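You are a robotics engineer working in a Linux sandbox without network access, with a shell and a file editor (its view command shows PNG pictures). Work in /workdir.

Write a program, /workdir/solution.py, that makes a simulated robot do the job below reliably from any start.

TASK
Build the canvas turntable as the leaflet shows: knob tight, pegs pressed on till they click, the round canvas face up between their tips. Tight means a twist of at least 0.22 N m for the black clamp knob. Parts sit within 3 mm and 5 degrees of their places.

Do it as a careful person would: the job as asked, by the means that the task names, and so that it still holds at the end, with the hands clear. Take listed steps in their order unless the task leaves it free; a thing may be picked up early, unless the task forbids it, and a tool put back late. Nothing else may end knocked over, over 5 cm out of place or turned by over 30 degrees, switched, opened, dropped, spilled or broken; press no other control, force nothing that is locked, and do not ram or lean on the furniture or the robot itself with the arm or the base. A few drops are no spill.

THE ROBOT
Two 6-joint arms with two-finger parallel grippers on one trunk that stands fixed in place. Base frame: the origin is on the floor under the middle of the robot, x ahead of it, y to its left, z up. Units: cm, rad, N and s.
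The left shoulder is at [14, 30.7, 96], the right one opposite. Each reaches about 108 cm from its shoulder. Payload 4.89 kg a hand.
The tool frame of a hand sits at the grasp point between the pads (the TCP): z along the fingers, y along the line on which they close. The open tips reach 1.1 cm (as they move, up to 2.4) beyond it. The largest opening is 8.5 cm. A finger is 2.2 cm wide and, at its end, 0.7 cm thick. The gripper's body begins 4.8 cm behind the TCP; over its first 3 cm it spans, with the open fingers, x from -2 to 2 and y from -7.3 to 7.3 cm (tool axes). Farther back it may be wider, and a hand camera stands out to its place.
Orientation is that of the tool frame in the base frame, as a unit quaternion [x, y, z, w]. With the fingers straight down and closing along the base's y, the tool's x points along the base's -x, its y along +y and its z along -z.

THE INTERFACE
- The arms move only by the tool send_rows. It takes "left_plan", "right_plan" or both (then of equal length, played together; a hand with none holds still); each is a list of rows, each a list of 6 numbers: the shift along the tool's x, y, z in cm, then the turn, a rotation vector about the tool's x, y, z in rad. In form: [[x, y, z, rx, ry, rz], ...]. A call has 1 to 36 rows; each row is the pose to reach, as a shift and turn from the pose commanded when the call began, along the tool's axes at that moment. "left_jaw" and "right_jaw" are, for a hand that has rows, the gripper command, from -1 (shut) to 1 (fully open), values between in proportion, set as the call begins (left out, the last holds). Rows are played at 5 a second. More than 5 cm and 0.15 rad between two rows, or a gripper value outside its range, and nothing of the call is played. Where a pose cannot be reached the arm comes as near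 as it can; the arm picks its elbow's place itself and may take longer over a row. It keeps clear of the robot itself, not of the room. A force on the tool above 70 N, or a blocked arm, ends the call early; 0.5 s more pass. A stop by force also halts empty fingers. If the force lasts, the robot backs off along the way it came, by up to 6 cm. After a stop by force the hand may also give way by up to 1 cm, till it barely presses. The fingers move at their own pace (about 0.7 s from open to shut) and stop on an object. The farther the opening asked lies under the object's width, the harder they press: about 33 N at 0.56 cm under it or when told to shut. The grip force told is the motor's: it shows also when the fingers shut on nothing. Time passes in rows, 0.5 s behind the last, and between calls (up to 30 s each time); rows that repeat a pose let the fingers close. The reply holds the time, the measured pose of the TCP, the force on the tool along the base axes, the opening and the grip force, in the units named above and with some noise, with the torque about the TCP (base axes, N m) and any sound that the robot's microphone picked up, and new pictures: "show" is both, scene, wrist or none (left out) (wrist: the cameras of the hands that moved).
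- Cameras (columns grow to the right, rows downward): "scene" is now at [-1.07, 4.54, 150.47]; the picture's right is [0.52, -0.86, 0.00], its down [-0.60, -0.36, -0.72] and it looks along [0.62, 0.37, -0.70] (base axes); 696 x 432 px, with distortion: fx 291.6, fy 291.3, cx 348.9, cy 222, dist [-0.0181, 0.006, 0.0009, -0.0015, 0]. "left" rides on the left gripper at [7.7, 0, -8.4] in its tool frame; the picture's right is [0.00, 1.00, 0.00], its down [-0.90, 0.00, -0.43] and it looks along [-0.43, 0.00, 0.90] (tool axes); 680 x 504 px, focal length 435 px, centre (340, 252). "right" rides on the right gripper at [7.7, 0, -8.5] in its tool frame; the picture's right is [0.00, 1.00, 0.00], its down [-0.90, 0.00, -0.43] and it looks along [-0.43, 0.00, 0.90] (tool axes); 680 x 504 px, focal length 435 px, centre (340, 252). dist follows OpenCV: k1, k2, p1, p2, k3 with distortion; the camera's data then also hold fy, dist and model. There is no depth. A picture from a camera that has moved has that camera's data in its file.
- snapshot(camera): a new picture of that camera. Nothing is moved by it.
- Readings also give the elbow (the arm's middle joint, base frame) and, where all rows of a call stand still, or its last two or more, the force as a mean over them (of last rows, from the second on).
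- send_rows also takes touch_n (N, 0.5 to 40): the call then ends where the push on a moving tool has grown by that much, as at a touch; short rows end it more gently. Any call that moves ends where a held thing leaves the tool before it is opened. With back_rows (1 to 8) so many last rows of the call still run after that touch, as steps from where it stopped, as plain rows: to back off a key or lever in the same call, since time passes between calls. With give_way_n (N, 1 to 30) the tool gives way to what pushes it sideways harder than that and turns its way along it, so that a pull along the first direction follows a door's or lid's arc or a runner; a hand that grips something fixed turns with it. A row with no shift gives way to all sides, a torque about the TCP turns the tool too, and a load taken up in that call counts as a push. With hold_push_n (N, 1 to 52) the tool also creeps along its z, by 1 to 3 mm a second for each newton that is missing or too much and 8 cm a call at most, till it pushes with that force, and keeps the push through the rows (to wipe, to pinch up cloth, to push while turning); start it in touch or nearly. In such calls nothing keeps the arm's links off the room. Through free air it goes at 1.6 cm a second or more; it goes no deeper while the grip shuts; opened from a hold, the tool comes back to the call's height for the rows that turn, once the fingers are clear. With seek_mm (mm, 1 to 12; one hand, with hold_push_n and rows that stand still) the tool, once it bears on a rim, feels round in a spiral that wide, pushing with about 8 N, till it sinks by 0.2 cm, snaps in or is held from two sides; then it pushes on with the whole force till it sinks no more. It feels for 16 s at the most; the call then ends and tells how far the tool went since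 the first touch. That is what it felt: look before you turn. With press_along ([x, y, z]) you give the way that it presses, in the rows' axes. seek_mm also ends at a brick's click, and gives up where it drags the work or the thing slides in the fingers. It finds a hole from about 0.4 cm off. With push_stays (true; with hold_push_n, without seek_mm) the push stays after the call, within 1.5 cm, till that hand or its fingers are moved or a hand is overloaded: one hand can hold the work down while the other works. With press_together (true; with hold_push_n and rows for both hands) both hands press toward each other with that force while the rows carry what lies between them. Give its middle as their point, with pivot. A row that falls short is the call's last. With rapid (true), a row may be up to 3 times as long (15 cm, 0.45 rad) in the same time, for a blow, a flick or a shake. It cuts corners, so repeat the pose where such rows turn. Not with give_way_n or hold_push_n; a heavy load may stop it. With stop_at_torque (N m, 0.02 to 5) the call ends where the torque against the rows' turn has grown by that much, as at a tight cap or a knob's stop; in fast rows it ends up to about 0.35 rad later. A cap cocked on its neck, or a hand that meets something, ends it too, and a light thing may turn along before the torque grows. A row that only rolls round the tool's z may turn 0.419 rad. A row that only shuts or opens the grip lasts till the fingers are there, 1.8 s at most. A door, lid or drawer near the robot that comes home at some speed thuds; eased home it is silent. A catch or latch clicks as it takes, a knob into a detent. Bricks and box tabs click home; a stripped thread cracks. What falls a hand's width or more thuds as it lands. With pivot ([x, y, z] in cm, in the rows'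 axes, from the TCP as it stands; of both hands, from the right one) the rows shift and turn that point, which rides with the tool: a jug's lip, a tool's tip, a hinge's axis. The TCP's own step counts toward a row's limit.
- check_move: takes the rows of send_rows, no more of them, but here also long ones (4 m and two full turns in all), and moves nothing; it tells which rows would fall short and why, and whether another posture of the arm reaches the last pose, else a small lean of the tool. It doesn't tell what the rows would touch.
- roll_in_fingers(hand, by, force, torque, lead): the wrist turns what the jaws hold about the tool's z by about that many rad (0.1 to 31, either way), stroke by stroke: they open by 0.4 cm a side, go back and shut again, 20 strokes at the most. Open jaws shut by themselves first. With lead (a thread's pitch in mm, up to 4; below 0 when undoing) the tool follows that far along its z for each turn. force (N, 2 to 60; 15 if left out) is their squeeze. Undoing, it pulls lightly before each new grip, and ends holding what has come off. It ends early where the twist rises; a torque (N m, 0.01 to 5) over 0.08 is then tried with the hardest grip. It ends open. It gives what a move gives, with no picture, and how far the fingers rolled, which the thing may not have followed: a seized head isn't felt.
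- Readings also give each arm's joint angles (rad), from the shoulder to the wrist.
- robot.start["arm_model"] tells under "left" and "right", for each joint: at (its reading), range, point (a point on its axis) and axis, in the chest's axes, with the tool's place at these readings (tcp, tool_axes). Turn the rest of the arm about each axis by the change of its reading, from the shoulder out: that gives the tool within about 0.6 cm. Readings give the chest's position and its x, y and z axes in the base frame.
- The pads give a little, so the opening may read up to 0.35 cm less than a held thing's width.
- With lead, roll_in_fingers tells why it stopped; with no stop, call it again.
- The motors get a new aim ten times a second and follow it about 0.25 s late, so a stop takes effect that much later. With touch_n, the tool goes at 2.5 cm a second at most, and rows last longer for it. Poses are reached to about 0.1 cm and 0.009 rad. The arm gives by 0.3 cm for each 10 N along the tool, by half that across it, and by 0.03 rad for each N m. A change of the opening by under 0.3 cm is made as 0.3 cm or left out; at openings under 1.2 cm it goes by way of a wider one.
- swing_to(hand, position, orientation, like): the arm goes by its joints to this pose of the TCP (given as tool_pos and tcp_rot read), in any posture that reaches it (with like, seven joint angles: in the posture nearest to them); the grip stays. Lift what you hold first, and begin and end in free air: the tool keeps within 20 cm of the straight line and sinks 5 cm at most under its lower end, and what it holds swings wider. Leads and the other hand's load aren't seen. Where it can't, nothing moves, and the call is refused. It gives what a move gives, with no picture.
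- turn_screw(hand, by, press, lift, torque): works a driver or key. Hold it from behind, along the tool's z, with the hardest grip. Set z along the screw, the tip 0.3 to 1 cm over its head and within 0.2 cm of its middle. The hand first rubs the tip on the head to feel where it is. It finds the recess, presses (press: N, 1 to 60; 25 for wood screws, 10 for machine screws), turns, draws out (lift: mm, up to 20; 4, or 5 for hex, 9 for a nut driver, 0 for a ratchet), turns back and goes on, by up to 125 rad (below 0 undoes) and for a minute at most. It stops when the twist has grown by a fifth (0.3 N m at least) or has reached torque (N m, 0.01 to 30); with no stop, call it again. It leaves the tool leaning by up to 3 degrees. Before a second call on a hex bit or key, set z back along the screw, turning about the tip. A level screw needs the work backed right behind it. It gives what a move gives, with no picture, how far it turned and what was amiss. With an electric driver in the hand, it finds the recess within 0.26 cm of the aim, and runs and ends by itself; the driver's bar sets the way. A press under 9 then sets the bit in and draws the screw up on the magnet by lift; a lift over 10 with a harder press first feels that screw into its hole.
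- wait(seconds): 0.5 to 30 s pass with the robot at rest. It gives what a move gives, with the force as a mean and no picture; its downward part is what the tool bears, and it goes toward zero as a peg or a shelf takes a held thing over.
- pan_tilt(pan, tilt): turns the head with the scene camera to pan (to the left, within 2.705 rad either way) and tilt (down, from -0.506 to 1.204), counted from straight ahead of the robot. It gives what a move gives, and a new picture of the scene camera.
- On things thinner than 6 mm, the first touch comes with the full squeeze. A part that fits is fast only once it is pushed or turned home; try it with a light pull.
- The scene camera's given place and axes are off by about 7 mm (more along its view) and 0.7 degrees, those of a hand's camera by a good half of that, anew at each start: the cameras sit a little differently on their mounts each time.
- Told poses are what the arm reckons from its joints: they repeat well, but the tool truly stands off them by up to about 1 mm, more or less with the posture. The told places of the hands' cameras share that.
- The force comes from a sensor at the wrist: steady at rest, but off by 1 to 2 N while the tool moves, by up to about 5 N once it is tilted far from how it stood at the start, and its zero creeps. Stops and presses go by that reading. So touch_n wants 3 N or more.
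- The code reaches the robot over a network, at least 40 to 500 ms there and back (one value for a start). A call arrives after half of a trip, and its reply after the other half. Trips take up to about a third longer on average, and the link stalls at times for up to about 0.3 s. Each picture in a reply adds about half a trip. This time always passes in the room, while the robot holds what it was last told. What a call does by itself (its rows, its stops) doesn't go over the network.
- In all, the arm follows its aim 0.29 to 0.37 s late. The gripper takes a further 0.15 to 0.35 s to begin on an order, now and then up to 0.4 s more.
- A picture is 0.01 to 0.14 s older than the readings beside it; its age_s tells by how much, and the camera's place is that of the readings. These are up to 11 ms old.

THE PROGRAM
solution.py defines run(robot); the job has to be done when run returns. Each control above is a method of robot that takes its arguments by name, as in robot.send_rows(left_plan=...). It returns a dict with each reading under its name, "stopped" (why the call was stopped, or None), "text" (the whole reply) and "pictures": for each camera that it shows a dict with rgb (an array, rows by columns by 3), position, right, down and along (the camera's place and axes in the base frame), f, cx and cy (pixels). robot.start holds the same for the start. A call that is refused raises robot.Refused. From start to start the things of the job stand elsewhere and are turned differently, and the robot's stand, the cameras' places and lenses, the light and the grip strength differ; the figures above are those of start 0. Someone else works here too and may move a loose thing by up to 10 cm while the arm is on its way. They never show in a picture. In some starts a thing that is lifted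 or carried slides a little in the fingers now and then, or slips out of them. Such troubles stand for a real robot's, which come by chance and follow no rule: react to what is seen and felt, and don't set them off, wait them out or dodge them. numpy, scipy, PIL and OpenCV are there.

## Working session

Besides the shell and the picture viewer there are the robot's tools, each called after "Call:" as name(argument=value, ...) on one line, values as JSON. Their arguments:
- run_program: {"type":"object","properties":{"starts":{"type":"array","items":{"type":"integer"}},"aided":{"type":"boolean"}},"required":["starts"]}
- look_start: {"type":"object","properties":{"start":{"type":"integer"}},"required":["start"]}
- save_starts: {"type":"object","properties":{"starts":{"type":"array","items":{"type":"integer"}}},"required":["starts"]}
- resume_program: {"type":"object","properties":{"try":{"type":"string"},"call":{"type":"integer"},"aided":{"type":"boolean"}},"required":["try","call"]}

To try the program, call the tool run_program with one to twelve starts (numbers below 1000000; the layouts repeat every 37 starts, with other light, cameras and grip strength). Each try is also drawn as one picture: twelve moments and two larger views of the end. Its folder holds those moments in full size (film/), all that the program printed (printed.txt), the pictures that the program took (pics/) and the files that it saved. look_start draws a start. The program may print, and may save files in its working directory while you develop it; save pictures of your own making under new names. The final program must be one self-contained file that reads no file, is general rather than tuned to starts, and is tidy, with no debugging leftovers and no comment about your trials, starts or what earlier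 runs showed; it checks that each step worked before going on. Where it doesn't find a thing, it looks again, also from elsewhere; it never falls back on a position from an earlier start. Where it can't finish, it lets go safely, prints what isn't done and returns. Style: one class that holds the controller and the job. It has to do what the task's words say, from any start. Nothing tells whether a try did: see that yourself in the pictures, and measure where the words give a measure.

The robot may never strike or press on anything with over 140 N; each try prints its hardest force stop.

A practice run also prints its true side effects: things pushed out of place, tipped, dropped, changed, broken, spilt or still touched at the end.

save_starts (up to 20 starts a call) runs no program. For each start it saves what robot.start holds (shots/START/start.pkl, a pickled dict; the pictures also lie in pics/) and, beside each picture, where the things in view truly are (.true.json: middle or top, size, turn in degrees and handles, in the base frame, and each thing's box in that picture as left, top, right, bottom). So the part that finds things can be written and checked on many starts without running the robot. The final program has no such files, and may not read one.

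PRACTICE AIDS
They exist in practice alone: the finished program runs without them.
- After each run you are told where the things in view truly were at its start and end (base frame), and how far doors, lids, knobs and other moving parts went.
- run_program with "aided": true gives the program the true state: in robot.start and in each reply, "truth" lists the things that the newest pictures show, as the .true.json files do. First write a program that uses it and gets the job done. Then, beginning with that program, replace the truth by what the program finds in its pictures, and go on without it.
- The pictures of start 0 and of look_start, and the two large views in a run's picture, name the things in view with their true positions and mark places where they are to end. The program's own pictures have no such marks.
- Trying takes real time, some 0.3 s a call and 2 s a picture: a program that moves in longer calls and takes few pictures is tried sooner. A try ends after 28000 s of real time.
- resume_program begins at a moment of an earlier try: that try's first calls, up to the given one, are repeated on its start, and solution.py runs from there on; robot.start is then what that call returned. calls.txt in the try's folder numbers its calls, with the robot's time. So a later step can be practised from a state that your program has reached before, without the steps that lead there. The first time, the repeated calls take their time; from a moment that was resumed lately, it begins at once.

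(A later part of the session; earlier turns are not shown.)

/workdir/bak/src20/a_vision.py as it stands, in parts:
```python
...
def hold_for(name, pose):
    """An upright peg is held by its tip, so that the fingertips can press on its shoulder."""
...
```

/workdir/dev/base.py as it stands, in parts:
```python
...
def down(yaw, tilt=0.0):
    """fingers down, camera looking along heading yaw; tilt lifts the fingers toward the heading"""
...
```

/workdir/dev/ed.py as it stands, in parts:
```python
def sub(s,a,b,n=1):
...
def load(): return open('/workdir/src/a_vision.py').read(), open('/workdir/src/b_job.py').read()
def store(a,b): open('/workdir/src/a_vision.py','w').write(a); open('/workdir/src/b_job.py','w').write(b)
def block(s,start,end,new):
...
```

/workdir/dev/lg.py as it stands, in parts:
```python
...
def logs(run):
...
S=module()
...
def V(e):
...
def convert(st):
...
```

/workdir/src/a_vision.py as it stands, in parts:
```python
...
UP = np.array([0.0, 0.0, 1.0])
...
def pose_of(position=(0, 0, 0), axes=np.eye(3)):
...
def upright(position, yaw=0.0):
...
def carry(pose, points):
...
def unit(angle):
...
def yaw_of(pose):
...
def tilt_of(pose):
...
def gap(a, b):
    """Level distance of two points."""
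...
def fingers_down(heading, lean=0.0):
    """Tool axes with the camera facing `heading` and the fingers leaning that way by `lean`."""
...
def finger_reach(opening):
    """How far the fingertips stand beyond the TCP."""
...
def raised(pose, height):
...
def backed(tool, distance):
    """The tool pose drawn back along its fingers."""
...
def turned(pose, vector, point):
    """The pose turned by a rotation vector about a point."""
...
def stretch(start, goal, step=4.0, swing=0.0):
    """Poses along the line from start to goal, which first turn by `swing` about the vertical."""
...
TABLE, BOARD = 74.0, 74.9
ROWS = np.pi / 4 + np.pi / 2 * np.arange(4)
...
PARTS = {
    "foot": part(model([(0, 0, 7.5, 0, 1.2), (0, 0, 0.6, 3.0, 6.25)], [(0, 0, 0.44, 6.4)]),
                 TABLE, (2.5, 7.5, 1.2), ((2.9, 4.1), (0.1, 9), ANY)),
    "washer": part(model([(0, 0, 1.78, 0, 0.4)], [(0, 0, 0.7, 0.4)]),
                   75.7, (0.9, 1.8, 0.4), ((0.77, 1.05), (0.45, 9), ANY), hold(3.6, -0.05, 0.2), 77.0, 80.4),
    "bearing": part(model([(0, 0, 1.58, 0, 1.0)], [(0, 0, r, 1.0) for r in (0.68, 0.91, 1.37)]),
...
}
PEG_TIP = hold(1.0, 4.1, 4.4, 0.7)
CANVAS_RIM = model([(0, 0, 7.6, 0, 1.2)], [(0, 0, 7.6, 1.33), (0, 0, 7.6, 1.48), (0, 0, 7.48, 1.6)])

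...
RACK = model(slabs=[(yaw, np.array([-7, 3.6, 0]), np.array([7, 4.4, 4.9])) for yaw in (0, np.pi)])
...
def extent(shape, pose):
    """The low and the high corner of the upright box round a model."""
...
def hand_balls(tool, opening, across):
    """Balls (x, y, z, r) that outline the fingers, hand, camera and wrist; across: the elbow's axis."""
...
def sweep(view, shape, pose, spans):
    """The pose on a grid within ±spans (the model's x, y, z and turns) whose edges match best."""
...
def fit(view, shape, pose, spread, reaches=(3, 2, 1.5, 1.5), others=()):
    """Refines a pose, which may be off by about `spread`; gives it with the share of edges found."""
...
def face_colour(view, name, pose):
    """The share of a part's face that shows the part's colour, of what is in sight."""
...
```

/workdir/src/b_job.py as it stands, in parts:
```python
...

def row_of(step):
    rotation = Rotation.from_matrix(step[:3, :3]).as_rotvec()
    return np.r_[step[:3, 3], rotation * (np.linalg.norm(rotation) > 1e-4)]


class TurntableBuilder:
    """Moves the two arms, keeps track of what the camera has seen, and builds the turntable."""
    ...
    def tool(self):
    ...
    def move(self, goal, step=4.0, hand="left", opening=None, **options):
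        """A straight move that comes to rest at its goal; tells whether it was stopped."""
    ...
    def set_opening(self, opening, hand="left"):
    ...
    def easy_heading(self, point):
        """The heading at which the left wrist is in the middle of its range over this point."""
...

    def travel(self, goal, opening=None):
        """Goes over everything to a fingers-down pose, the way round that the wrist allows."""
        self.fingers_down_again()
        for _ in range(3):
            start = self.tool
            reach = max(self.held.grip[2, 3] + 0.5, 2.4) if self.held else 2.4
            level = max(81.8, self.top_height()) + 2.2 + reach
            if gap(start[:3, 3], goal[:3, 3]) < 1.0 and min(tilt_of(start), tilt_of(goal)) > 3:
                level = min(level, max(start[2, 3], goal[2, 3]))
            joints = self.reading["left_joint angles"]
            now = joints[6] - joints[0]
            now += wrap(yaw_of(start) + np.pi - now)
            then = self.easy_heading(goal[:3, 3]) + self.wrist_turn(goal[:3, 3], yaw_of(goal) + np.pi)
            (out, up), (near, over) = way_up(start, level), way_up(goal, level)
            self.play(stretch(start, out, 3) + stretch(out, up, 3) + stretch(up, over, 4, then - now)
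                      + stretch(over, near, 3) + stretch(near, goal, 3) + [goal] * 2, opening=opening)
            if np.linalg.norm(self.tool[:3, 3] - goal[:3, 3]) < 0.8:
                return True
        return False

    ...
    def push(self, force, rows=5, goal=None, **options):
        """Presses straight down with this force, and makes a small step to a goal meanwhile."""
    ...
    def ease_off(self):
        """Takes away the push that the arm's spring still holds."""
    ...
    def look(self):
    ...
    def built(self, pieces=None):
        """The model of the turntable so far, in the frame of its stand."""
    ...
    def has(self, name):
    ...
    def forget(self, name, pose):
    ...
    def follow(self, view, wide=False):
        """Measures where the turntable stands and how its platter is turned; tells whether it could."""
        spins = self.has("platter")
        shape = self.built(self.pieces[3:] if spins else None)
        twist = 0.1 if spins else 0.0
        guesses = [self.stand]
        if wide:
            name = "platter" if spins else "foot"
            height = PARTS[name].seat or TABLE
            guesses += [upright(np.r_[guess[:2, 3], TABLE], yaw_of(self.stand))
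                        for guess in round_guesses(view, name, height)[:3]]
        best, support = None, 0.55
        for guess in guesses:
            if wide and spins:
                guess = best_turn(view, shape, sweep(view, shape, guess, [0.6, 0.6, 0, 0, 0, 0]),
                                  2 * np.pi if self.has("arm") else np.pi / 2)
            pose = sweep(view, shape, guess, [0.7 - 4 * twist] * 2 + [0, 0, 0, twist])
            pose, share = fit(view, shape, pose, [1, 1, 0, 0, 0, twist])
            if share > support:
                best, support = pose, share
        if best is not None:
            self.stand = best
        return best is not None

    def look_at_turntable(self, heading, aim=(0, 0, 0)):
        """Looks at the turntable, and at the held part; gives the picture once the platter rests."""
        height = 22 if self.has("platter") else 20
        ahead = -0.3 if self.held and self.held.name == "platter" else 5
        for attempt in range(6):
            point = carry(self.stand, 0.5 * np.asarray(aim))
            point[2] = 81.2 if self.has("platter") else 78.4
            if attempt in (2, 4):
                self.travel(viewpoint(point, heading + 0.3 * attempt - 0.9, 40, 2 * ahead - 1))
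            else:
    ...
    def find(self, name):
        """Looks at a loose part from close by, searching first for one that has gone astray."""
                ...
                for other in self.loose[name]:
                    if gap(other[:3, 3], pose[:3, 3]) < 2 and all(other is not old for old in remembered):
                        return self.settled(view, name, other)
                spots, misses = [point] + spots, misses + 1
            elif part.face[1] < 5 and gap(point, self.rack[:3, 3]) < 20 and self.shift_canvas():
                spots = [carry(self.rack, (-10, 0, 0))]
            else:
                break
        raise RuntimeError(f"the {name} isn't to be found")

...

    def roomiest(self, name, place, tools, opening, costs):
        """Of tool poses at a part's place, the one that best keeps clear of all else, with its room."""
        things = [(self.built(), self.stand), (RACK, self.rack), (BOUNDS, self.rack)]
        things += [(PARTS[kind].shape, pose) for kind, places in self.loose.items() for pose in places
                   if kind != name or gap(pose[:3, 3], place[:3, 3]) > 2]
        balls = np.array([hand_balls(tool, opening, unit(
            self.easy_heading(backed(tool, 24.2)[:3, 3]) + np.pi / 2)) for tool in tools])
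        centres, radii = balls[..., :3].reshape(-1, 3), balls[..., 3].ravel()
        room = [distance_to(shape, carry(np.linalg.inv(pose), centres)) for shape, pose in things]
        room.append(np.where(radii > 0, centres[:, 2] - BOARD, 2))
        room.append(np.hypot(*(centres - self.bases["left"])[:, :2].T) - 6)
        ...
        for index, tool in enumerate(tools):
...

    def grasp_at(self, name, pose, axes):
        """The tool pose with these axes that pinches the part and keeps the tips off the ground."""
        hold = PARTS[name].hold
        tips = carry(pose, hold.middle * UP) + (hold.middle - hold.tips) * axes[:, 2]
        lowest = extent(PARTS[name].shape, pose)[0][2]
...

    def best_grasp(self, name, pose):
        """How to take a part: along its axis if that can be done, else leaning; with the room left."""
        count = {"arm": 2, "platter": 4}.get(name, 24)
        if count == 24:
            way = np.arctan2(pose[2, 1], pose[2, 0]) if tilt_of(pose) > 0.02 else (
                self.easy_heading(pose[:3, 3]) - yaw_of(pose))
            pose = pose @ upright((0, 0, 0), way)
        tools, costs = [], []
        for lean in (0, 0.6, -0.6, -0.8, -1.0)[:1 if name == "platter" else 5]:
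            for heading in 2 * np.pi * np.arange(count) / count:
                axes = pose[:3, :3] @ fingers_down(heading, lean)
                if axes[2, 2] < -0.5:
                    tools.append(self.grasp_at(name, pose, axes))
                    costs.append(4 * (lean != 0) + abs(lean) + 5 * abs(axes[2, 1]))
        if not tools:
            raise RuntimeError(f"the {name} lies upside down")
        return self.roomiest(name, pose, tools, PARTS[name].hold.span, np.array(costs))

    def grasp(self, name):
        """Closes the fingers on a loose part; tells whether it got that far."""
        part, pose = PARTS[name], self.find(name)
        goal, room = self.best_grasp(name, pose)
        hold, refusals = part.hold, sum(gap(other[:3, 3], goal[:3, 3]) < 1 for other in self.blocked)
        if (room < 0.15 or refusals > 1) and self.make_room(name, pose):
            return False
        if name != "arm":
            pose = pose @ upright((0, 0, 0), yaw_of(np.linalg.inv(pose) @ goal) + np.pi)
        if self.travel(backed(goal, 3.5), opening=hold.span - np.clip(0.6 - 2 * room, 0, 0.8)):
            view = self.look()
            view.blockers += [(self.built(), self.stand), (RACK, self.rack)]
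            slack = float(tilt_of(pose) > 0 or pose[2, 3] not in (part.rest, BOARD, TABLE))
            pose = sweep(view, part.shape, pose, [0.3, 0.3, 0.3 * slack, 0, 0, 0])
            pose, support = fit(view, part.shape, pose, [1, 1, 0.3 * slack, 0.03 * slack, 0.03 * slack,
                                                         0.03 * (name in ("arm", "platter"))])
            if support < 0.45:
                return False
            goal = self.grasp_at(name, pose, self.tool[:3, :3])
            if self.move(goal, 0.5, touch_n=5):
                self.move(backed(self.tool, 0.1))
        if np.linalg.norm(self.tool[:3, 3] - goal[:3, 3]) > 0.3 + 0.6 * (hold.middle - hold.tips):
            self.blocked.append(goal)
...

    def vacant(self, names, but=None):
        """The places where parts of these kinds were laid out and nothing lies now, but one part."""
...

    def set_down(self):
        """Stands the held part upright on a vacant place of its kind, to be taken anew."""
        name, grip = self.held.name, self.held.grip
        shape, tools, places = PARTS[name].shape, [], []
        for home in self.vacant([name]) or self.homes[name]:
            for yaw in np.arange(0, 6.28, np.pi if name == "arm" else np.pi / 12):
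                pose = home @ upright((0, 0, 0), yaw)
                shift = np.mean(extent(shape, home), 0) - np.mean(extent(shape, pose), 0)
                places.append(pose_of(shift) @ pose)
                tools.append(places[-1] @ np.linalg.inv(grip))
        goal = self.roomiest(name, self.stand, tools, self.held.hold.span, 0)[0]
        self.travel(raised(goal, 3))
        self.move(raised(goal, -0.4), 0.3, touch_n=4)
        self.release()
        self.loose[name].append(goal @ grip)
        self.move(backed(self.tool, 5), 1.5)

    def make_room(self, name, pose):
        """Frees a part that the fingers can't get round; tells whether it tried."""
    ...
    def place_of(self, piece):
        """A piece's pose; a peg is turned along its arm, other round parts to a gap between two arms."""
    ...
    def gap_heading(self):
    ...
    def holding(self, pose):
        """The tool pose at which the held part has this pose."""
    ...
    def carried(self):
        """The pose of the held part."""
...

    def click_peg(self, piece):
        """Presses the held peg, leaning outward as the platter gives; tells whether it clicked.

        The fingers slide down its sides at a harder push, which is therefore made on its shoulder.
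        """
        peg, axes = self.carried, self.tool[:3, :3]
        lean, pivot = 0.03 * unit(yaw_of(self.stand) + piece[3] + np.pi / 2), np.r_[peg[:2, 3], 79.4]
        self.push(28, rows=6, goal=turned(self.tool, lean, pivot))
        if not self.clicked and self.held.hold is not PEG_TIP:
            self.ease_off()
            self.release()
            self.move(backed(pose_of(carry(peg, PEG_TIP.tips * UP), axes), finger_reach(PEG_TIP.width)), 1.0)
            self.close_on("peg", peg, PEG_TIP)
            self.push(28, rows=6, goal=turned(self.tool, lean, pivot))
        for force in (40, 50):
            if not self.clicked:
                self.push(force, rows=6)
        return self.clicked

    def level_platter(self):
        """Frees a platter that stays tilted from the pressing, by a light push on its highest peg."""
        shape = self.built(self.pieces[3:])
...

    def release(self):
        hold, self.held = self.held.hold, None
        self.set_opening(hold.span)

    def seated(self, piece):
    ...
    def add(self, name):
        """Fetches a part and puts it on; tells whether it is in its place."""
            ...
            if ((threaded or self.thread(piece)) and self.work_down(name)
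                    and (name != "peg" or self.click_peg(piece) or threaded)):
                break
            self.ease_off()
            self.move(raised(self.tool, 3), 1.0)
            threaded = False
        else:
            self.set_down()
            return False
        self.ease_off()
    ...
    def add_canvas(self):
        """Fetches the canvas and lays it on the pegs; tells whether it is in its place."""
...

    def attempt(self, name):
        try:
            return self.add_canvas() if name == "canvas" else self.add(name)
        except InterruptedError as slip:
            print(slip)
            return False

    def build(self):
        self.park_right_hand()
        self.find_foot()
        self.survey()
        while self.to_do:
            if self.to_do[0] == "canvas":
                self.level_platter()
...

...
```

```bash
cd /workdir && sed -n 300,610p src/a_vision.py; cat dev/lg.py dev/ed.py dev/mkres.py
```

```text
    noise = max(np.median(np.sqrt((slopes ** 2).sum((2, 3)))), 0.8)
    return SimpleNamespace(told=told, camera=told @ mount, tool=tool, f=picture["f"],
                           centre=np.array([picture["cx"], picture["cy"]]), smooth=smooth,
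                           colour=colour, slopes=slopes, noise=noise, edges=edges_of(slopes, noise),
                           blockers=[(finger_model(opening), tool)])


def slopes_of(image):
    return np.stack([cv2.Sobel(image, cv2.CV_32F, 1, 0) / 8,
                     cv2.Sobel(image, cv2.CV_32F, 0, 1) / 8], -1)


def edges_of(slopes, noise):
    """Edge strength (0 to 1) and doubled edge angle of each pixel, as a complex number."""
    doubled = ((slopes[..., 0] + 1j * slopes[..., 1]) ** 2).sum(2)
    return doubled / (np.abs(doubled) + (3 * noise) ** 2)


def project(view, points):
    local = (points - view.camera[:3, 3]) @ view.camera[:3, :3]
    return local[..., :2] / np.maximum(local[..., 2:], 0.1) * view.f + view.centre


def in_sight(view, points):
    """Which points lie in the picture and aren't behind the fingers or what they hold."""
    pixels = project(view, points)
    result = ((pixels > 3) & (pixels < np.array(view.edges.shape[::-1]) - 4)).all(1)
    for shape, pose in view.blockers:
        back = np.linalg.inv(pose)
        result &= ~hidden(shape, carry(back, points), carry(back, view.camera[:3, 3]), 0.04)
    return result


def painted(view, colour):
    """Which pixels have this colour."""
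    (first, last), chroma, light = colour
    hue, strength, lightness = np.moveaxis(view.colour, 2, 0)
    return (((hue - first) % (2 * np.pi) < last - first) & (strength >= chroma[0])
            & (strength < chroma[1]) & (lightness > light[0]) & (lightness < light[1]))


def edge_samples(view, shape, pose):
    """The model's visible edge points: pixels, normals, and the pixels' change with the pose."""
    eye = carry(np.linalg.inv(pose), view.camera[:3, 3])
    points, ways = outline(shape, eye, 3.5 * np.linalg.norm(eye) / view.f)
    points, ways = carry(pose, points), ways @ pose[:3, :3].T
    shown = in_sight(view, points)
    points, ways = points[shown], ways[shown]
    pixels = project(view, points)
    along = project(view, points + 0.01 * ways) - pixels
    normals = along[:, ::-1] * (1, -1) / (np.hypot(*along.T)[:, None] + 1e-12)
    moves = [axis + 0 * points for axis in pose[:3, :3].T]
    moves += [np.cross(axis, points - pose[:3, 3]) for axis in pose[:3, :3].T]
    change = np.stack([project(view, points + 1e-3 * move) - pixels for move in moves], -1) / 1e-3
    return pixels, normals, change


def nudged(pose, step):
    return pose @ pose_of(step[:3], turn(step[3:]))


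def sweep(view, shape, pose, spans):
    """The pose on a grid within ±spans (the model's x, y, z and turns) whose edges match best."""
    pixels, normals, change = edge_samples(view, shape, pose)
    if len(pixels) < 15:
        return pose
    some = slice(None, None, 1 + len(pixels) // 260)
    pixels, normals, change = pixels[some], normals[some], change[some]
    speed = np.sqrt((change ** 2).sum(1).mean(0))
    counts = np.ceil(np.asarray(spans) * speed / 1.5)
    while np.prod(2 * counts + 1) > 9000:
        counts = np.floor(counts * 0.9)
    ticks = [np.linspace(-span, span, 2 * int(n) + 1) * (n > 0) for span, n in zip(spans, counts)]
    steps = np.stack(np.meshgrid(*ticks), -1).reshape(-1, 6)
    moved = (pixels[..., None] + change @ steps.T + 0.5).astype(int)
    rows, columns = view.edges.shape
    found = view.edges[moved[:, 1].clip(0, rows - 1), moved[:, 0].clip(0, columns - 1)]
    score = ((normals[:, 0] - 1j * normals[:, 1]) ** 2 @ found).real
    return nudged(pose, steps[score.argmax()])


def edge_offsets(view, pixels, normals, reach):
    """How far along each normal the likeliest edge lies, and how clear it is (0 to 1)."""
    offsets = np.arange(-reach - 1, reach + 1.1, 0.5)
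    spots = (pixels[:, None] + offsets[:, None] * normals[:, None]).astype(np.float32)
    slopes = [cv2.remap(np.ascontiguousarray(view.slopes[..., i]), spots[..., 0], spots[..., 1],
                        cv2.INTER_CUBIC) for i in (0, 1)]
    across = np.linalg.norm(slopes[0] * normals[:, :1, None] + slopes[1] * normals[:, 1:, None], axis=2)
    left, middle, right = across[:, :-2], across[:, 1:-1], across[:, 2:]
    clear = middle ** 2 / (middle ** 2 + (3 * view.noise) ** 2) * (middle > left) * (middle >= right)
    best = (clear * middle ** 0.25 * np.exp(-0.5 * (offsets[1:-1] / reach) ** 2)).argmax(1)
    left, middle, right, clear = (a[np.arange(len(best)), best] for a in (left, middle, right, clear))
    between = 0.25 * (right - left) / np.maximum(2 * middle - left - right, 1e-6)
    return offsets[1:-1][best] + between.clip(-0.5, 0.5), clear


def fit(view, shape, pose, spread, reaches=(3, 2, 1.5, 1.5), others=()):
    """Refines a pose, which may be off by about `spread`; gives it with the share of edges found."""
    spread, total, support = np.asarray(spread, float), np.zeros(6), 0.0
    for reach in reaches:
        found = []
        for seen in (view, *others):
            pixels, normals, change = edge_samples(seen, shape, pose)
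            if len(pixels) < 15:
                return pose, 0.0
            found.append((np.einsum("ni,nij->nj", normals, change) * spread,
                          *edge_offsets(seen, pixels, normals, reach)))
        rows, offsets, clear = map(np.concatenate, zip(*found))
        step, misses = np.zeros(6), offsets
        for _ in range(5):
            weights = clear / (1 + (misses / (0.4 * reach)) ** 2) ** 2
            step = np.linalg.solve(rows.T @ (weights[:, None] * rows) + np.eye(6),
                                   rows.T @ (weights * offsets) - total)
            misses = offsets - rows @ step
        pose, total = nudged(pose, step * spread), total + step
        support = np.mean(clear * np.exp(-0.5 * (misses / 0.9) ** 2))
    return pose, support


def between_ends(view, pose):
    """The pose of the canvas seen edge-on, shifted in its plane to where its two ends show."""
    radius, thickness = 7.64, PARTS["canvas"].face[2]
    eye = carry(np.linalg.inv(pose), view.camera[:3, 3]) * (1, 1, 0)
    middle, half = np.arctan2(-eye[1], -eye[0]), np.arcsin(radius / np.linalg.norm(eye))
    offsets, heights = np.arange(-0.12, 0.12, 0.0005), np.linspace(0.05, thickness - 0.05, 40)
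    ends = []
    for angles in (middle - half - offsets, middle + half + offsets):
        spots = eye + radius / np.tan(half) * np.c_[np.cos(angles), np.sin(angles), 0 * angles]
        pixels = project(view, carry(pose, spots + heights[:, None, None] * UP)).astype(np.float32)
        strip = cv2.remap(24 * np.sqrt(view.smooth + 4), pixels, None, cv2.INTER_CUBIC,
                          borderMode=cv2.BORDER_REPLICATE)
        bands = strip.reshape(10, 4, -1, 3).mean(1)
        slopes = 4 * np.linalg.norm(gaussian_filter1d(bands, 2, axis=1, order=1), axis=2)
        clear = (slopes ** 2 / (slopes ** 2 + (1.5 * view.noise) ** 2)).mean(0)
        likely = clear * np.sqrt(np.sqrt(slopes).mean(0)) * np.exp(-0.5 * (offsets / 0.07) ** 2)
        ends.append(angles[likely.argmax()])
    return pose @ pose_of(eye + radius / np.sin((ends[1] - ends[0]) / 2) * unit(np.mean(ends)))


def face_colour(view, name, pose):
    """The share of a part's face that shows the part's colour, of what is in sight."""
    inner, outer, height = PARTS[name].face
    spots = np.array([(inner + share * (outer - inner)) * unit(angle) + height * UP
                      for share in (0.15, 0.35, 0.6) for angle in np.arange(0, 6.28, 0.3)])
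    spots = carry(pose, spots)
    shown = in_sight(view, spots)
    if shown.mean() < 0.3:
        return 0.0
    columns, rows = project(view, spots[shown]).round().astype(int).T
    return painted(view, PARTS[name].colour)[rows, columns].mean()


def from_above(view, height, cell):
    """The picture laid flat on a level plane: the cells' places, and their pixels for cv2.remap."""
    eye = view.camera[:3, 3]
    drop = eye[2] - height
    middle = eye + 0.7 * drop * view.camera[:3, 2]
    ticks = np.arange(-0.9 * drop, 0.9 * drop, cell)
    places = np.dstack(np.broadcast_arrays(middle[0] + ticks, middle[1] + ticks[:, None], height))
    return places, project(view, places).astype(np.float32)


def round_guesses(view, name, base):
    """Poses at which a circle of the part's size, filled with its colour, shows."""
    inner, outer, height = PARTS[name].face
    radius = 9 if outer < 2 else 14
    cell = outer / radius
    places, pixels = from_above(view, base + height, cell)
    blur = max(0.5 * cell * view.f / (view.camera[2, 3] - base), 0.3)
    flat = cv2.remap(cv2.GaussianBlur(view.smooth, (0, 0), blur), pixels, None, cv2.INTER_LINEAR,
                     borderMode=cv2.BORDER_REPLICATE)
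    edges = edges_of(slopes_of(24 * np.sqrt(flat + 4)), view.noise)
    paint = cv2.remap(painted(view, PARTS[name].colour).astype(np.float32), pixels, None,
                      cv2.INTER_LINEAR)
    ticks = np.arange(-radius - 3, radius + 4)
    spots = ticks + 1j * ticks[:, None]
    rim = np.exp(-0.5 * (np.abs(spots) - radius) ** 2)
    rim = rim / rim.sum() * np.exp(2j * np.angle(spots))
    face = (np.abs(spots) >= inner / cell) & (np.abs(spots) < radius - 1)
    score = cv2.filter2D(edges.real, -1, rim.real) + cv2.filter2D(edges.imag, -1, rim.imag)
    score *= np.minimum(cv2.filter2D(paint, -1, face / face.sum()) / 0.6, 1)
    peaks = (score == maximum_filter(score, radius)) & (score > 0.2)
    return [upright(place - height * UP) for place in places[peaks][np.argsort(-score[peaks])[:7]]]


def arm_guesses(view, base):
    """Poses, either way round, of the purple patches that have an arm's size."""
    places, pixels = from_above(view, base + 0.7, 0.1)
    paint = cv2.remap(painted(view, PARTS["arm"].colour).astype(np.uint8), pixels, None,
                      cv2.INTER_NEAREST)
    guesses = []
    for contour in cv2.findContours(paint, cv2.RETR_EXTERNAL, cv2.CHAIN_APPROX_SIMPLE)[0]:
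        middle, sides, angle = cv2.minAreaRect(contour)
        if 72 < max(sides) < 96 and 17 < min(sides) < 36:
            yaw = np.radians(angle) + np.pi / 2 * (sides[1] > sides[0])
            middle = places[0, 0] + (0.1 * middle[0], 0.1 * middle[1], -0.7)
            guesses += [upright(middle - 0.9 * unit(way), way) for way in (yaw, yaw + np.pi)]
    return guesses


def detect(view, name, base, least=0.55):
    """The level parts of this kind at about this height, best first, each with its support."""
    shape, found = PARTS[name].shape, []
    for guess in arm_guesses(view, base) if name == "arm" else round_guesses(view, name, base):
        slack, twist = max(0.35, PARTS[name].face[1] / 12), 0.0
        if name == "platter":
            guess = sweep(view, shape, guess, [slack, slack, 0, 0, 0, 0])
            guess, slack, twist = best_turn(view, shape, guess), 0.2, 0.04
        elif name == "arm":
            slack, twist = 0.5, 0.03
        pose = sweep(view, shape, guess, [slack, slack, 0, 0, 0, twist])
        pose, support = fit(view, shape, pose, [1, 1, 0.2, 0, 0, twist])
        if support > least and (name == "arm" or face_colour(view, name, pose) > 0.4):
            found.append((support, pose))
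    distinct = []
    for support, pose in sorted(found, key=lambda entry: -entry[0]):
        if all(gap(pose[:3, 3], other[:3, 3]) > 2.1 for _, other in distinct):
            distinct.append((support, pose))
    return distinct


def patch_guesses(view, name, base, known):
    """Poses of a small part lying or leaning at each patch of its colour that isn't a known part's."""
    part, eye = PARTS[name], view.camera[:3, 3]
    places, pixels = from_above(view, base + 1, 0.15)
    paint = cv2.remap(painted(view, part.colour).astype(np.uint8), pixels, None, cv2.INTER_NEAREST)
    for shape, pose in view.blockers[:1] + known:
        back = np.linalg.inv(pose)
        behind = carry(back, eye + 3 * (places[paint > 0] - eye))
        paint[paint > 0] = ~hidden(shape, behind, carry(back, eye), 0.25)
    paint = cv2.morphologyEx(cv2.morphologyEx(paint, cv2.MORPH_OPEN, np.ones((2, 2))),
                             cv2.MORPH_CLOSE, np.ones((15, 15)))
    centre = np.mean(extent(part.shape, np.eye(4)), 0)
    contours = [contour for contour in cv2.findContours(paint, cv2.RETR_EXTERNAL, cv2.CHAIN_APPROX_SIMPLE)[0]
                if (150 if name in ("arm", "peg") else 25) < cv2.contourArea(contour) < 1500]
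    guesses = []
    for contour in sorted(contours, key=cv2.contourArea)[-4:]:
        middle, sides, angle = cv2.minAreaRect(contour)
        middle = places[0, 0] + (0.15 * middle[0], 0.15 * middle[1], 0)
        long = np.radians(angle) + np.pi / 2 * (sides[1] > sides[0])
        if name == "arm":
            turns = product(long + np.array([0, np.pi]), np.linspace(-0.6, 0.6, 7), (-0.4, 0, 0.4))
        else:
            tilts = (0.1, 0.6, 1.2, 1.57, 1.9) if name == "peg" else (0.8, 1.2, 1.57)
            turns = product(long + np.arange(0, 6.28, np.pi / 6), tilts, (0,))
        guesses += [pose_of(middle, Rotation.from_euler("ZYX", angles).as_matrix()) @ pose_of(-centre)
                    for angles in turns]
    return guesses


def detect_askew(view, name, known):
    """Poses of a part that leans, stands on its edge or rests on something, the best first.

    known: the models and poses of other things that it mustn't be mistaken for.
    """
    part, found = PARTS[name], []
    slack = {"arm": [1.0, 0.5, 0, 0, 0, 0.08], "peg": [0.6, 0.4, 0.6, 0, 0, 0]}.get(
        name, 2 * [max(0.4, part.face[1] / 10)] + [0.3 * (part.face[1] < 5), 0, 0, 0])
    free = [1, 1, 1, 0.15, 0.15, 0.1 * (name in ("arm", "platter"))]
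    leans = [0 * UP] + [tilt * unit(way) for tilt in (0.15, 0.4) for way in np.arange(0, 6.2, 0.79)]
    for base in (TABLE + 1.2, 78.0, 82.0) + (86.0,) * (name == "canvas"):
        guesses = patch_guesses(view, name, base, known) if part.face[1] < 5 else []
        if name not in ("arm", "peg"):
            guesses += [turned(guess, lean, carry(guess, part.face[2] * UP))
                        for guess in round_guesses(view, name, base)[:2] for lean in leans]
        guesses = [sweep(view, part.shape, guess, slack) for guess in guesses]
        for pose in sorted(guesses, key=lambda guess: -match(view, part.shape, guess))[:5]:
            if name == "platter":
                pose = best_turn(view, part.shape, pose)
            pose, support = fit(view, part.shape, fit(view, part.shape, pose, free, (5, 4, 3, 2))[0], free)
            low, high = extent(part.shape, pose)
            if (support > 0.45 and low[2] > TABLE - 1.5
                    and all(gap((low + high) / 2, np.mean(extent(*other), 0)) > 1.4 for other in known)
                    and (name in ("arm", "peg") or tilt_of(pose) > 0.7 or face_colour(view, name, pose) > 0.4)):
                found.append((match(view, part.shape, pose), pose))
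    return [pose for score, pose in sorted(found, key=lambda entry: -entry[0]) if score > 0.4]


def seen_twice(view, second, name, guesses):
    """The best pose for two pictures, from guesses made in the first, whose distance is unsure."""
    shape, found = PARTS[name].shape, []
    free = [1, 1, 1, 0.15, 0.15, 0.1 * (name in ("arm", "platter"))]
    for guess in guesses:
        ray = guess[:3, 3] - view.camera[:3, 3]
        pose = max((pose_of(share * ray) @ guess for share in np.arange(-0.12, 0.12, 0.006)),
                   key=lambda trial: match(second, shape, trial))
        for reaches in ((6, 5, 4, 3), (3, 2, 1.5, 1.5)):
            pose, _ = fit(view, shape, pose, free, reaches, [second])
        found.append(pose)
    return max(found, key=lambda pose: match(view, shape, pose) + match(second, shape, pose))


def match(view, shape, pose):
    """How well the picture's edges follow the model's, from -1 to 1."""
    pixels, normals, _ = edge_samples(view, shape, pose)
    if len(pixels) < 15:
        return -1.0
    columns, rows = pixels.round().astype(int).T
    return np.mean(((normals[:, 0] - 1j * normals[:, 1]) ** 2 * view.edges[rows, columns]).real)


def best_turn(view, shape, pose, period=np.pi / 2):
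    """The pose turned about its own axis to where the model matches best."""
    turned = [pose @ upright((0, 0, 0), yaw) for yaw in np.arange(0, period, 0.04)]
    return max(turned, key=lambda trial: match(view, shape, trial))
import pickle, sys, numpy as np, cv2
sys.path.insert(0,'/workdir')
def logs(run):
    out={}
    with open(f'/workdir/runs/{run}/log.pk','rb') as f:
        while True:
            try: e=pickle.load(f)
            except EOFError: break
            out[e['n']]=e
    return out
def rgb(e): return cv2.imdecode(e['pic']['png'],1)
def crop(e,point,half,scale):
    p=e['pic']; R=np.c_[p['right'],p['down'],p['along']]; cam=np.eye(4); cam[:3,:3]=R; cam[:3,3]=p['position']-convert(e['state'])['offset']; cam=cam@e['state']['mount']
    l=(np.array(point)-cam[:3,3])@cam[:3,:3]; u=l[:2]/l[2]*p['f']+(p['cx'],p['cy'])
    M=np.array([[scale,0,half*scale-u[0]*scale],[0,scale,half*scale-u[1]*scale]])
    return cv2.warpAffine(rgb(e),M,(2*half*scale,2*half*scale),flags=cv2.INTER_CUBIC)
def save(ims,name='/workdir/v.png',cols=3):
    h=max(i.shape[0] for i in ims); w=max(i.shape[1] for i in ims); rows=(len(ims)+cols-1)//cols
    o=np.zeros((rows*h,min(cols,len(ims))*w,3),np.uint8)
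    for k,i in enumerate(ims): o[k//cols*h:k//cols*h+i.shape[0],k%cols*w:k%cols*w+i.shape[1]]=i
    cv2.imwrite(name,o[...,::-1])
import importlib.util
def module():
    src=open('/workdir/src/a_vision.py').read()+open('/workdir/src/b_job.py').read()
    import types; m=types.ModuleType('sol'); exec(compile(src,'sol','exec'),m.__dict__); return m
S=module()
np.set_printoptions(precision=2,suppress=True,linewidth=200)
def V(e):
    p=dict(e['pic']); p['rgb']=rgb(e); st=e['state']
    convert(st)
    return S.view_of(p,st['offset'],st['mount'],e['opening'])
def convert(st):
    if 'offset' not in st:
        st['offset']=(st['bracket'][:3,3]-S.CAMERA_PLACE)*(-1,1,-1)
        st['mount']=S.pose_of(S.CAMERA_AXES.T@(0,0,-st['offset'][2]))@st['mount']
    if st.get('held') is not None and not hasattr(st['held'],'hold'): st['held'].hold=S.PARTS[st['held'].name].hold
    return st
def overlay(e,v,items,point,half,scale):
    im=crop(e,point,half,scale); u=S.project(v,np.array(point,float))
    for shape,pose in items:
        px,nm,_=S.edge_samples(v,shape,pose)
        for p in (px-u+half)*scale: cv2.circle(im,(int(round(p[0])),int(round(p[1]))),1,(0,255,0),-1)
    return im
def bright(im,g=0.6): return (255*(im/255.)**g).astype(np.uint8)
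def sub(s,a,b,n=1):
    assert s.count(a)>=1, a
    assert n is None or s.count(a)==n, (a,s.count(a))
    return s.replace(a,b)
def load(): return open('/workdir/src/a_vision.py').read(), open('/workdir/src/b_job.py').read()
def store(a,b): open('/workdir/src/a_vision.py','w').write(a); open('/workdir/src/b_job.py','w').write(b)
def block(s,start,end,new):
    i=s.index(start); j=s.index(end,i); return s[:i]+new+s[j:]
"""usage: mkres.py RUN N body.py  -> builds solution.py that resumes with the builder state of look N (or stateN.pkl)"""
import sys, pickle, base64, os, subprocess
sys.path.insert(0,'/workdir/dev')
run,n,body=sys.argv[1],int(sys.argv[2]),sys.argv[3]
f=f'/workdir/runs/{run}/state{n}.pkl'
if os.path.exists(f): st=pickle.load(open(f,'rb'))
else:
    from lg import logs
    st=logs(run)[n]['state']
from lg import convert
convert(st)
open('/tmp/extra.py','w').write(f'''
BLOB={base64.b64encode(pickle.dumps(st))!r}
{open(body).read()}
def run(robot):
    import base64
    try:
        p=Proxy(robot); p.n={n}
        b=TurntableBuilder.__new__(TurntableBuilder); b.__dict__.update(DEFAULTS); b.__dict__.update(pickle.loads(base64.b64decode(BLOB))); b.robot=p; STATE['b']=b
        b.take(p.wait(seconds=0.5)); body(b)
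    except BaseException: say(traceback.format_exc()); print(traceback.format_exc()[-600:])
''')
subprocess.run(['./mk.sh','dev','/tmp/extra.py'],cwd='/workdir')
```

```bash
cd /workdir && cat > dev/c20.py <<'E'
from lg import *
L=logs('024_start57')
for n in (229,240,250,261,263,276):
    e=L.get(n)
    if not e: print(n,'none',sorted(L)[-60:]); continue
    print(n,e['where'])
    for t in e['truth']:
        if any(k in t['name'] for k in ('arm','platter','foot')) and 'board' not in t['name']: print('   ',t['name'][-12:],t['centre'],t['yaw'],t['tilt'])
E
cd dev && python3 c20.py; grep -n "target\|^#266" ../runs/024_start57/trace.txt | tail -4 | cut -c1-330; grep "^#266" -A1 ../runs/024_start57/trace.txt; grep -n "^266" ../runs/024_start57/calls.txt | cut -c1-600
```

```text
229 look_at_turntable<thread<add
    rntable foot [60.2, 54.5, 77.2] -58.0 0
    nium platter [60.2, 54.5, 81.4] -34.0 0
    urntable arm [64.9, 51.3, 82.1] -34.0 0
    urntable arm [55.4, 57.6, 82.1] 147.0 0
    urntable arm [63.3, 59.2, 82.1] 56.0 0
240 seated<add<attempt
    rntable foot [60.2, 54.5, 77.2] -58.0 0
    nium platter [60.1, 54.4, 81.4] -34.0 0
    urntable arm [64.8, 51.3, 82.1] -34.0 0
    urntable arm [55.4, 57.6, 82.1] 146.0 0
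    urntable arm [57.0, 49.7, 82.1] -121.0 0
    urntable arm [63.3, 59.2, 82.1] 56.0 0
250 none [138, 140, 145, 147, 149, 153, 155, 157, 161, 163, 165, 169, 171, 173, 219, 221, 223, 227, 229, 231, 240, 242, 244, 248, 251, 253, 255, 259, 261, 263, 276, 278, 280, 282, 285, 290, 292, 294, 296, 298, 300, 302, 304, 306, 308, 310, 312, 314, 319, 321, 323, 325, 327, 329, 333, 339, 341, 343, 345, 347]
261 look_at_turntable<thread<add
    rntable foot [60.2, 54.5, 77.2] -58.0 0
    nium platter [60.1, 54.4, 81.4] -34.0 0
    urntable arm [64.8, 51.3, 82.1] -34.0 0
    urntable arm [55.4, 57.6, 82.1] 146.0 0
    urntable arm [57.0, 49.7, 82.1] -121.0 0
    urntable arm [63.3, 59.2, 82.1] 56.0 0
263 thread<add<attempt
    rntable foot [60.2, 54.5, 77.2] -58.0 0
    nium platter [60.1, 54.4, 81.4] -34.0 0
    urntable arm [64.8, 51.3, 82.1] -34.0 0
    urntable arm [55.4, 57.6, 82.1] 146.0 0
    urntable arm [57.0, 49.7, 82.1] -121.0 0
    urntable arm [63.3, 59.2, 82.1] 56.0 0
276 overlook<find<grasp
    rntable foot [60.2, 54.5, 77.2] -58.0 0
    nium platter [60.2, 54.5, 81.4] -26.0 0
    urntable arm [65.3, 52.0, 82.1] -26.0 0
    urntable arm [55.1, 56.9, 82.1] 154.0 0
    urntable arm [57.8, 49.4, 82.1] -114.0 0
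    urntable arm [62.7, 59.6, 82.1] 64.0 0
290:    target (~ (knob 10.00 0.00 0.00)) -> P[59.98 54.52 84.  ] yaw15.3 tilt0.0 sup [] 
361:    target (~ (peg 8.00 8.30 0.79)) -> P[64.7  61.28 82.  ] yaw56.1 tilt0.0 sup [0.88] 
412:    target (~ (peg 8.00 8.30 2.36)) -> P[53.14 59.02 82.  ] yaw-34.3 tilt0.0 sup [0.76] 
418:#266 t629.6 push<work_down<add n5 {'hold_push_n': 10, 'seek_mm': 2} l[53.05, 59.11, 85.87] F[-4.4, 2.7, 7.7] Mz-0.03 w2.37 j7 -1.178 the left tool went since the first touch: [-0.02, -0.02, -0.04]
#266 t629.6 push<work_down<add n5 {'hold_push_n': 10, 'seek_mm': 2} l[53.05, 59.11, 85.87] F[-4.4, 2.7, 7.7] Mz-0.03 w2.37 j7 -1.178 the left tool went since the first touch: [-0.02, -0.02, -0.04]
    work_down (peg) -> True sup [] 82.46
266:266 629.6 s send_rows
```

```bash
cd /workdir && cat > dev/e30.py <<'E'
from ed import *
a,b=load()
a=sub(a,'''PEG_TIP = hold(1.0, 4.1, 4.4, 0.7)
''','''PEG_ENDS = hold(4.7, 1.35, 2.35)
''')
a=sub(a,'''def face_colour(view, name, pose):''','''def face_colour(view, name, pose, unseen=0.0):''')
a=sub(a,'''    if shown.mean() < 0.3:
        return 0.0
''','''    if shown.mean() < 0.3:
        return unseen
''')
b=sub(b,'''def row_of(step):''','''def hold_for(name, pose, axes):
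    """How fingers with these axes hold a part: as usual, or a peg that lies by its two ends."""
    return PEG_ENDS if name == "peg" and abs(axes[:, 1] @ pose[:3, 2]) > 0.7 else PARTS[name].hold


def row_of(step):''')
b=sub(b,'''    def travel(self, goal, opening=None):''','''    def travel(self, goal, opening=None, **options):''')
b=sub(b,'''                      + stretch(over, near, 3) + stretch(near, goal, 3) + [goal] * 2, opening=opening)
''','''                      + stretch(over, near, 3) + stretch(near, goal, 3) + [goal] * 2,
                      opening=opening, **options)
''')
b=sub(b,'''        if best is not None:
            self.stand = best
        return best is not None
''','''        if best is not None:
            self.stand = best
            self.settle_quarter(view)
        return best is not None

    def settle_quarter(self, view):
        """Of the platter's four quarter turns, takes the one that puts its arms and pegs where they show."""
        name = "peg" if self.has("peg") else "arm"
        pieces = [piece for piece in self.pieces if piece[0] == name]
        scores = [sum(face_colour(view, name, self.place_of((*piece[:3], piece[3] + quarter)), 0.5)
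                      for piece in pieces) - 0.4 * (quarter > 0) for quarter in ROWS - ROWS[0]]
        self.stand = self.stand @ upright((0, 0, 0), np.argmax(scores) * np.pi / 2)
''')
b=sub(b,'''    def roomiest(self, name, place, tools, opening, costs):''','''    def roomiest(self, name, place, tools, openings, costs):''')
b=sub(b,'''        balls = np.array([hand_balls(tool, opening, unit(
            self.easy_heading(backed(tool, 24.2)[:3, 3]) + np.pi / 2)) for tool in tools])
''','''        elbows = [unit(self.easy_heading(backed(tool, 24.2)[:3, 3]) + np.pi / 2) for tool in tools]
        balls = np.array(list(map(hand_balls, tools, openings, elbows)))
''')
b=sub(b,'''        hold = PARTS[name].hold
        tips = carry(pose''','''        hold = hold_for(name, pose, axes)
        tips = carry(pose''')
b=block(b,'''    def best_grasp(self, name, pose):''','''    def vacant(self''','''    def best_grasp(self, name, pose):
        """How to take a part: along its axis if that can be done, else leaning; with the room left."""
        count = {"arm": 2, "platter": 4}.get(name, 24)
        if count == 24:
            way = np.arctan2(pose[2, 1], pose[2, 0]) if tilt_of(pose) > 0.02 else (
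                self.easy_heading(pose[:3, 3]) - yaw_of(pose))
            pose = pose @ upright((0, 0, 0), way)
        ways = []
        for lean in (0, 0.6, -0.6, -0.8, -1.0)[:1 if name == "platter" else 5]:
            for heading in 2 * np.pi * np.arange(count) / count:
                axes = pose[:3, :3] @ fingers_down(heading, lean)
                if axes[2, 2] < -0.5:
                    ways.append((axes, 4 * (lean != 0) + abs(lean) + 5 * abs(axes[2, 1])))
        if name == "peg" and tilt_of(pose) > 1.2:
            ways += [(fingers_down(np.arctan2(*pose[1::-1, 2]) + quarter, lean), 8 + abs(lean))
                     for quarter in ROWS - ROWS[0] for lean in (0, 0.5, -0.5, -0.8, -1.0)]
        if not ways:
            raise LookupError(f"The {name} lies upside down.")
        return self.roomiest(name, pose, [self.grasp_at(name, pose, axes) for axes, _ in ways],
                             [hold_for(name, pose, axes).span for axes, _ in ways],
                             np.array([cost for _, cost in ways]))

    def grasp(self, name):
        """Closes the fingers on a loose part; tells whether it got that far."""
        part, pose = PARTS[name], self.find(name)
        goal, room = self.best_grasp(name, pose)
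        hold = hold_for(name, pose, goal[:3, :3])
        refusals = sum(gap(other[:3, 3], goal[:3, 3]) < 1 for other in self.blocked)
        if (room < 0.15 or refusals > 1) and self.make_room(name, pose):
            return False
        if name != "arm":
            pose = pose @ upright((0, 0, 0), yaw_of(np.linalg.inv(pose) @ goal) + np.pi)
        if self.travel(backed(goal, 3.5), hold.span - np.clip(0.6 - 2 * room, 0, 0.8),
                       **{"touch_n": 9} if room < 0.15 else {}):
            view = self.look()
            view.blockers += [(self.built(), self.stand), (RACK, self.rack)]
            slack = float(tilt_of(pose) > 0 or pose[2, 3] not in (part.rest, BOARD, TABLE))
            pose = sweep(view, part.shape, pose, [0.3, 0.3, 0.3 * slack, 0, 0, 0])
            pose, support = fit(view, part.shape, pose, [1, 1, 0.3 * slack, 0.03 * slack, 0.03 * slack,
                                                         0.03 * (name in ("arm", "platter"))])
            if support < 0.45:
                return False
            goal = self.grasp_at(name, pose, self.tool[:3, :3])
            if self.move(goal, 0.5, touch_n=5):
                self.move(backed(self.tool, 0.1))
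        if np.linalg.norm(self.tool[:3, 3] - goal[:3, 3]) > 0.3 + 0.6 * (hold.middle - hold.tips):
            self.blocked.append(goal)
            self.move(backed(self.tool, 3.5))
            return False
        self.set_opening(0)
        grip = np.linalg.inv(self.tool) @ pose
        grip[1, 3] -= carry(grip, hold.middle * UP)[1]
        self.held = SimpleNamespace(name=name, grip=grip, hold=hold)
        self.forget(name, pose)
        return True

''')
b=block(b,'''    def set_down(self):''','''        self.travel(raised(goal, 3))''','''    def set_down(self):
        """Stands the held part on a vacant place to be taken anew; one held crosswise is laid there."""
        name, grip = self.held.name, self.held.grip
        crosswise = grip[2, 2] > -0.4
        attitude = pose_of(axes=self.carried[:3, :3]) if crosswise else np.eye(4)
        homes = self.vacant([name] + ["bearing", "ring", "knob"] * int(crosswise)) or self.homes[name]
        places = []
        for home, yaw in product(homes, np.arange(0, 6.28, np.pi if name == "arm" else np.pi / 12)):
            pose = home @ upright((0, 0, 0), yaw) @ attitude
            wanted, now = extent(PARTS[name].shape, home), extent(PARTS[name].shape, pose)
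            shift = np.r_[np.mean(wanted, 0)[:2] - np.mean(now, 0)[:2], wanted[0][2] - now[0][2]]
            places.append(pose_of(shift) @ pose)
        costs = [-3 * min(self.best_grasp(name, place)[1], 1) if crosswise else 0 for place in places]
        goal, _ = self.roomiest(name, self.stand, [self.holding(place) for place in places],
                                [self.held.hold.span] * len(places), np.array(costs))
''')
b=block(b,'''    def click_peg(self, piece):''','''    def level_platter''','''    def click_peg(self, piece):
        """Presses the held peg, leaning outward as the platter gives; tells whether it clicked.

        The fingers slide down its sides at the hardest push, which is therefore made on its shoulder.
        """
        peg, axes = self.carried, self.tool[:3, :3]
        lean, pivot = 0.03 * unit(yaw_of(self.stand) + piece[3] + np.pi / 2), np.r_[peg[:2, 3], 79.4]
        self.push(28, rows=6, goal=turned(self.tool, lean, pivot))
        if not self.clicked:
            self.push(40, rows=6)
        if not self.clicked and self.carried[2, 3] < PARTS["peg"].seat + 0.2:
            self.ease_off()
            self.release()
            self.move(backed(pose_of(carry(peg, 4.2 * UP), axes), finger_reach(1.6)), 1.0)
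            self.set_opening(1.6)
            self.push(4, rows=6)
            self.set_opening(0)
            self.push(50, rows=10, goal=turned(self.tool, lean, pivot))
        return self.clicked

''')
b=sub(b,'''    def release(self):
        hold, self.held = self.held.hold, None
        self.set_opening(hold.span)
''','''    def release(self):
        span, self.held = self.held.hold.span if self.held else 2.5, None
        self.set_opening(span)
''')
b=sub(b,'''                    and (name != "peg" or self.click_peg(piece) or threaded)):
                break
            self.ease_off()
''','''                    and (name != "peg" or self.click_peg(piece) or threaded)):
                break
            self.ease_off()
            if not self.held:
                self.release()
                self.lost = self.tool
                return False
''')
b=sub(b,'''        raise RuntimeError(f"the {name} isn't to be found")''','''        raise LookupError(f"The {name} isn't to be found.")''')
b=block(b,'''    def attempt(self, name):''','''    def build(self):''','''    def attempt(self, name):
        """One try at the next part; after a mishap it looks how the turntable stands now."""
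        try:
            if self.add_canvas() if name == "canvas" else self.add(name):
                return True
        except (InterruptedError, LookupError) as mishap:
            print(mishap)
        if name != "canvas":
            with suppress(RuntimeError):
                self.look_at_turntable(self.gap_heading())
        return False

''')
store(a,b)
E
cd dev && python3 e30.py && cd .. && grep -n "close_on\|PEG_TIP" src/*.py; cat > dev/c21.py <<'E'
from lg import *
import glob,os,sys
def B(e):
    b=S.TurntableBuilder.__new__(S.TurntableBuilder); b.__dict__.update(convert(e['state'])); return b
tot=0
for run in sorted(glob.glob('/workdir/runs/024*')+glob.glob('/workdir/runs/020*')):
    L=logs(os.path.basename(run)); worst=9
    for n,e in L.items():
        if not e['where'].startswith(('look_at_turntable','seated')): continue
        b=B(e)
        name='peg' if b.has('peg') else 'arm'
        if b.has(name) in (0,4): continue
        v=V(e)
        if b.held: v.blockers.append((S.PARTS[b.held.name].shape, v.tool@b.held.grip))
        b.settle_quarter=lambda v:None
        if not (b.follow(v) or b.follow(v,wide=True)): print(run[-11:],n,'nofollow'); continue
        pieces=[p for p in b.pieces if p[0]==name]
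        sc=[sum(S.face_colour(v,name,b.place_of((*p[:3],p[3]+q)),0.5) for p in pieces) for q in S.ROWS-S.ROWS[0]]
        m=sc[0]-max(sc[1:]); tot+=1
        if m<0.3: print(run[-11:],n,e['where'][:10],name,len(pieces),np.array(sc))
print(tot)
E
cd dev && python3 c21.py
```

```text
020_start41 103 seated<add arm 2 [1.97 0.   1.97 0.  ]
020_start41 113 look_at_tu arm 2 [2.  0.5 2.  0.5]
020_start41 276 seated<add peg 3 [2.47 2.47 2.   1.97]
020_start41 286 look_at_tu peg 3 [2.48 2.   2.48 1.98]
020_start52 106 seated<add arm 2 [1.97 0.   1.97 0.  ]
020_start52 116 look_at_tu arm 2 [2.  0.5 2.  0.5]
020_start52 287 look_at_tu peg 3 [2.39 2.   2.39 1.89]
020_start53 100 seated<add arm 2 [1.97 0.   1.97 0.  ]
020_start53 110 look_at_tu arm 2 [2.  0.5 2.  0.5]
020_start53 269 seated<add peg 3 [2.57 2.34 2.17 2.14]
020_start53 280 look_at_tu peg 3 [2.37 1.98 2.37 1.89]
020_start54 105 seated<add arm 2 [1.97 0.   1.97 0.  ]
020_start54 115 look_at_tu arm 2 [2.  0.5 2.  0.5]
020_start54 380 look_at_tu peg 3 [2.45 1.95 2.45 2.  ]
020_start55 109 seated<add arm 2 [1.98 0.   1.98 0.  ]
020_start55 119 look_at_tu arm 2 [2.  0.5 2.  0.5]
020_start55 290 look_at_tu peg 3 [2.37 2.   2.37 1.87]
020_start56 104 seated<add arm 2 [1.98 0.   1.98 0.  ]
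020_start56 114 look_at_tu arm 2 [2.  0.5 2.  0.5]
020_start56 286 seated<add peg 3 [2.41 2.17 2.18 1.97]
020_start56 297 look_at_tu peg 3 [2.09 1.84 2.09 1.75]
020_start57 107 seated<add arm 2 [1.98 0.   1.98 0.  ]
020_start59 152 seated<add arm 2 [1.97 0.   1.97 0.  ]
020_start59 162 look_at_tu arm 2 [2.  0.5 2.  0.5]
020_start59 333 look_at_tu peg 3 [2.12 1.92 2.12 1.7 ]
024_start57 103 seated<add arm 2 [1.98 0.   1.98 0.  ]
024_start57 122 look_at_tu arm 2 [2.  0.5 2.  0.5]
024_start60 100 seated<add arm 2 [1.98 0.   1.98 0.  ]
024_start60 110 look_at_tu arm 2 [2.  0.5 2.  0.5]
024_start60 229 seated<add peg 1 [0.79 0.5  0.5  0.  ]
024_start60 239 look_at_tu peg 1 [0.49 0.   0.   0.5 ]
024_start60 272 seated<add peg 3 [2.2  2.2  1.95 1.75]
024_start61 249 seated<add peg 1 [0.73 0.5  0.5  0.  ]
024_start61 259 look_at_tu peg 1 [0.3 0.  0.  0.5]
024_start61 270 seated<add peg 2 [1.18 0.68 0.5  1.  ]
024_start61 301 look_at_tu peg 3 [1.66 1.45 1.16 0.71]
024_start62 105 seated<add arm 2 [1.98 0.   1.98 0.  ]
024_start62 115 look_at_tu arm 2 [2.  0.5 2.  0.5]
024_start62 239 seated<add peg 1 [0.75 0.5  0.5  0.  ]
024_start62 249 look_at_tu peg 1 [0.7 0.  0.  0.5]
024_start64 105 seated<add arm 2 [1.98 0.   1.98 0.  ]
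024_start64 115 look_at_tu arm 2 [2.  0.5 2.  0.5]
024_start64 242 look_at_tu peg 1 [0.68 0.   0.   0.5 ]
024_start65 110 seated<add arm 2 [1.98 0.   1.98 0.  ]
024_start65 120 look_at_tu arm 2 [2.  0.5 2.  0.5]
024_start65 237 seated<add peg 1 [0.75 0.5  0.5  0.  ]
024_start65 247 look_at_tu peg 1 [0.71 0.   0.   0.5 ]
024_start66 102 seated<add arm 2 [1.97 0.   1.97 0.  ]
024_start66 112 look_at_tu arm 2 [2.  0.5 2.  0.5]
024_start66 241 look_at_tu peg 1 [0.78 0.   0.   0.5 ]
024_start67 100 seated<add arm 2 [1.98 0.   1.98 0.  ]
024_start67 110 look_at_tu arm 2 [2.  0.5 2.  0.5]
024_start67 238 look_at_tu peg 1 [0.68 0.   0.   0.5 ]
024_start67 304 look_at_tu peg 3 [1.76 2.25 1.98 2.25]
024_start67 306 look_at_tu peg 3 [1.35 2.34 1.48 1.84]
024_start67 310 look_at_tu peg 3 [1.42 2.42 1.92 1.5 ]
024_start67 312 look_at_tu peg 3 [1.47 2.47 1.97 1.5 ]
024_start67 316 look_at_tu peg 3 [1.42 2.42 1.92 1.5 ]
024_start67 320 look_at_tu peg 3 [1.44 2.44 1.94 1.5 ]
024_start67 336 look_at_tu peg 3 [1.39 2.39 1.89 1.5 ]
024_start67 340 look_at_tu peg 3 [1.44 2.44 1.94 1.5 ]
024_start67 344 look_at_tu peg 3 [1.37 2.37 1.87 1.5 ]
024_start67 348 look_at_tu peg 3 [1.34 2.34 1.84 1.5 ]
024_start67 364 look_at_tu peg 3 [1.39 2.39 1.89 1.5 ]
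024_start67 368 look_at_tu peg 3 [1.42 2.42 1.92 1.5 ]
024_start67 372 look_at_tu peg 3 [1.34 2.34 1.84 1.5 ]
024_start67 376 look_at_tu peg 3 [1.4 2.4 1.9 1.5]
194
```

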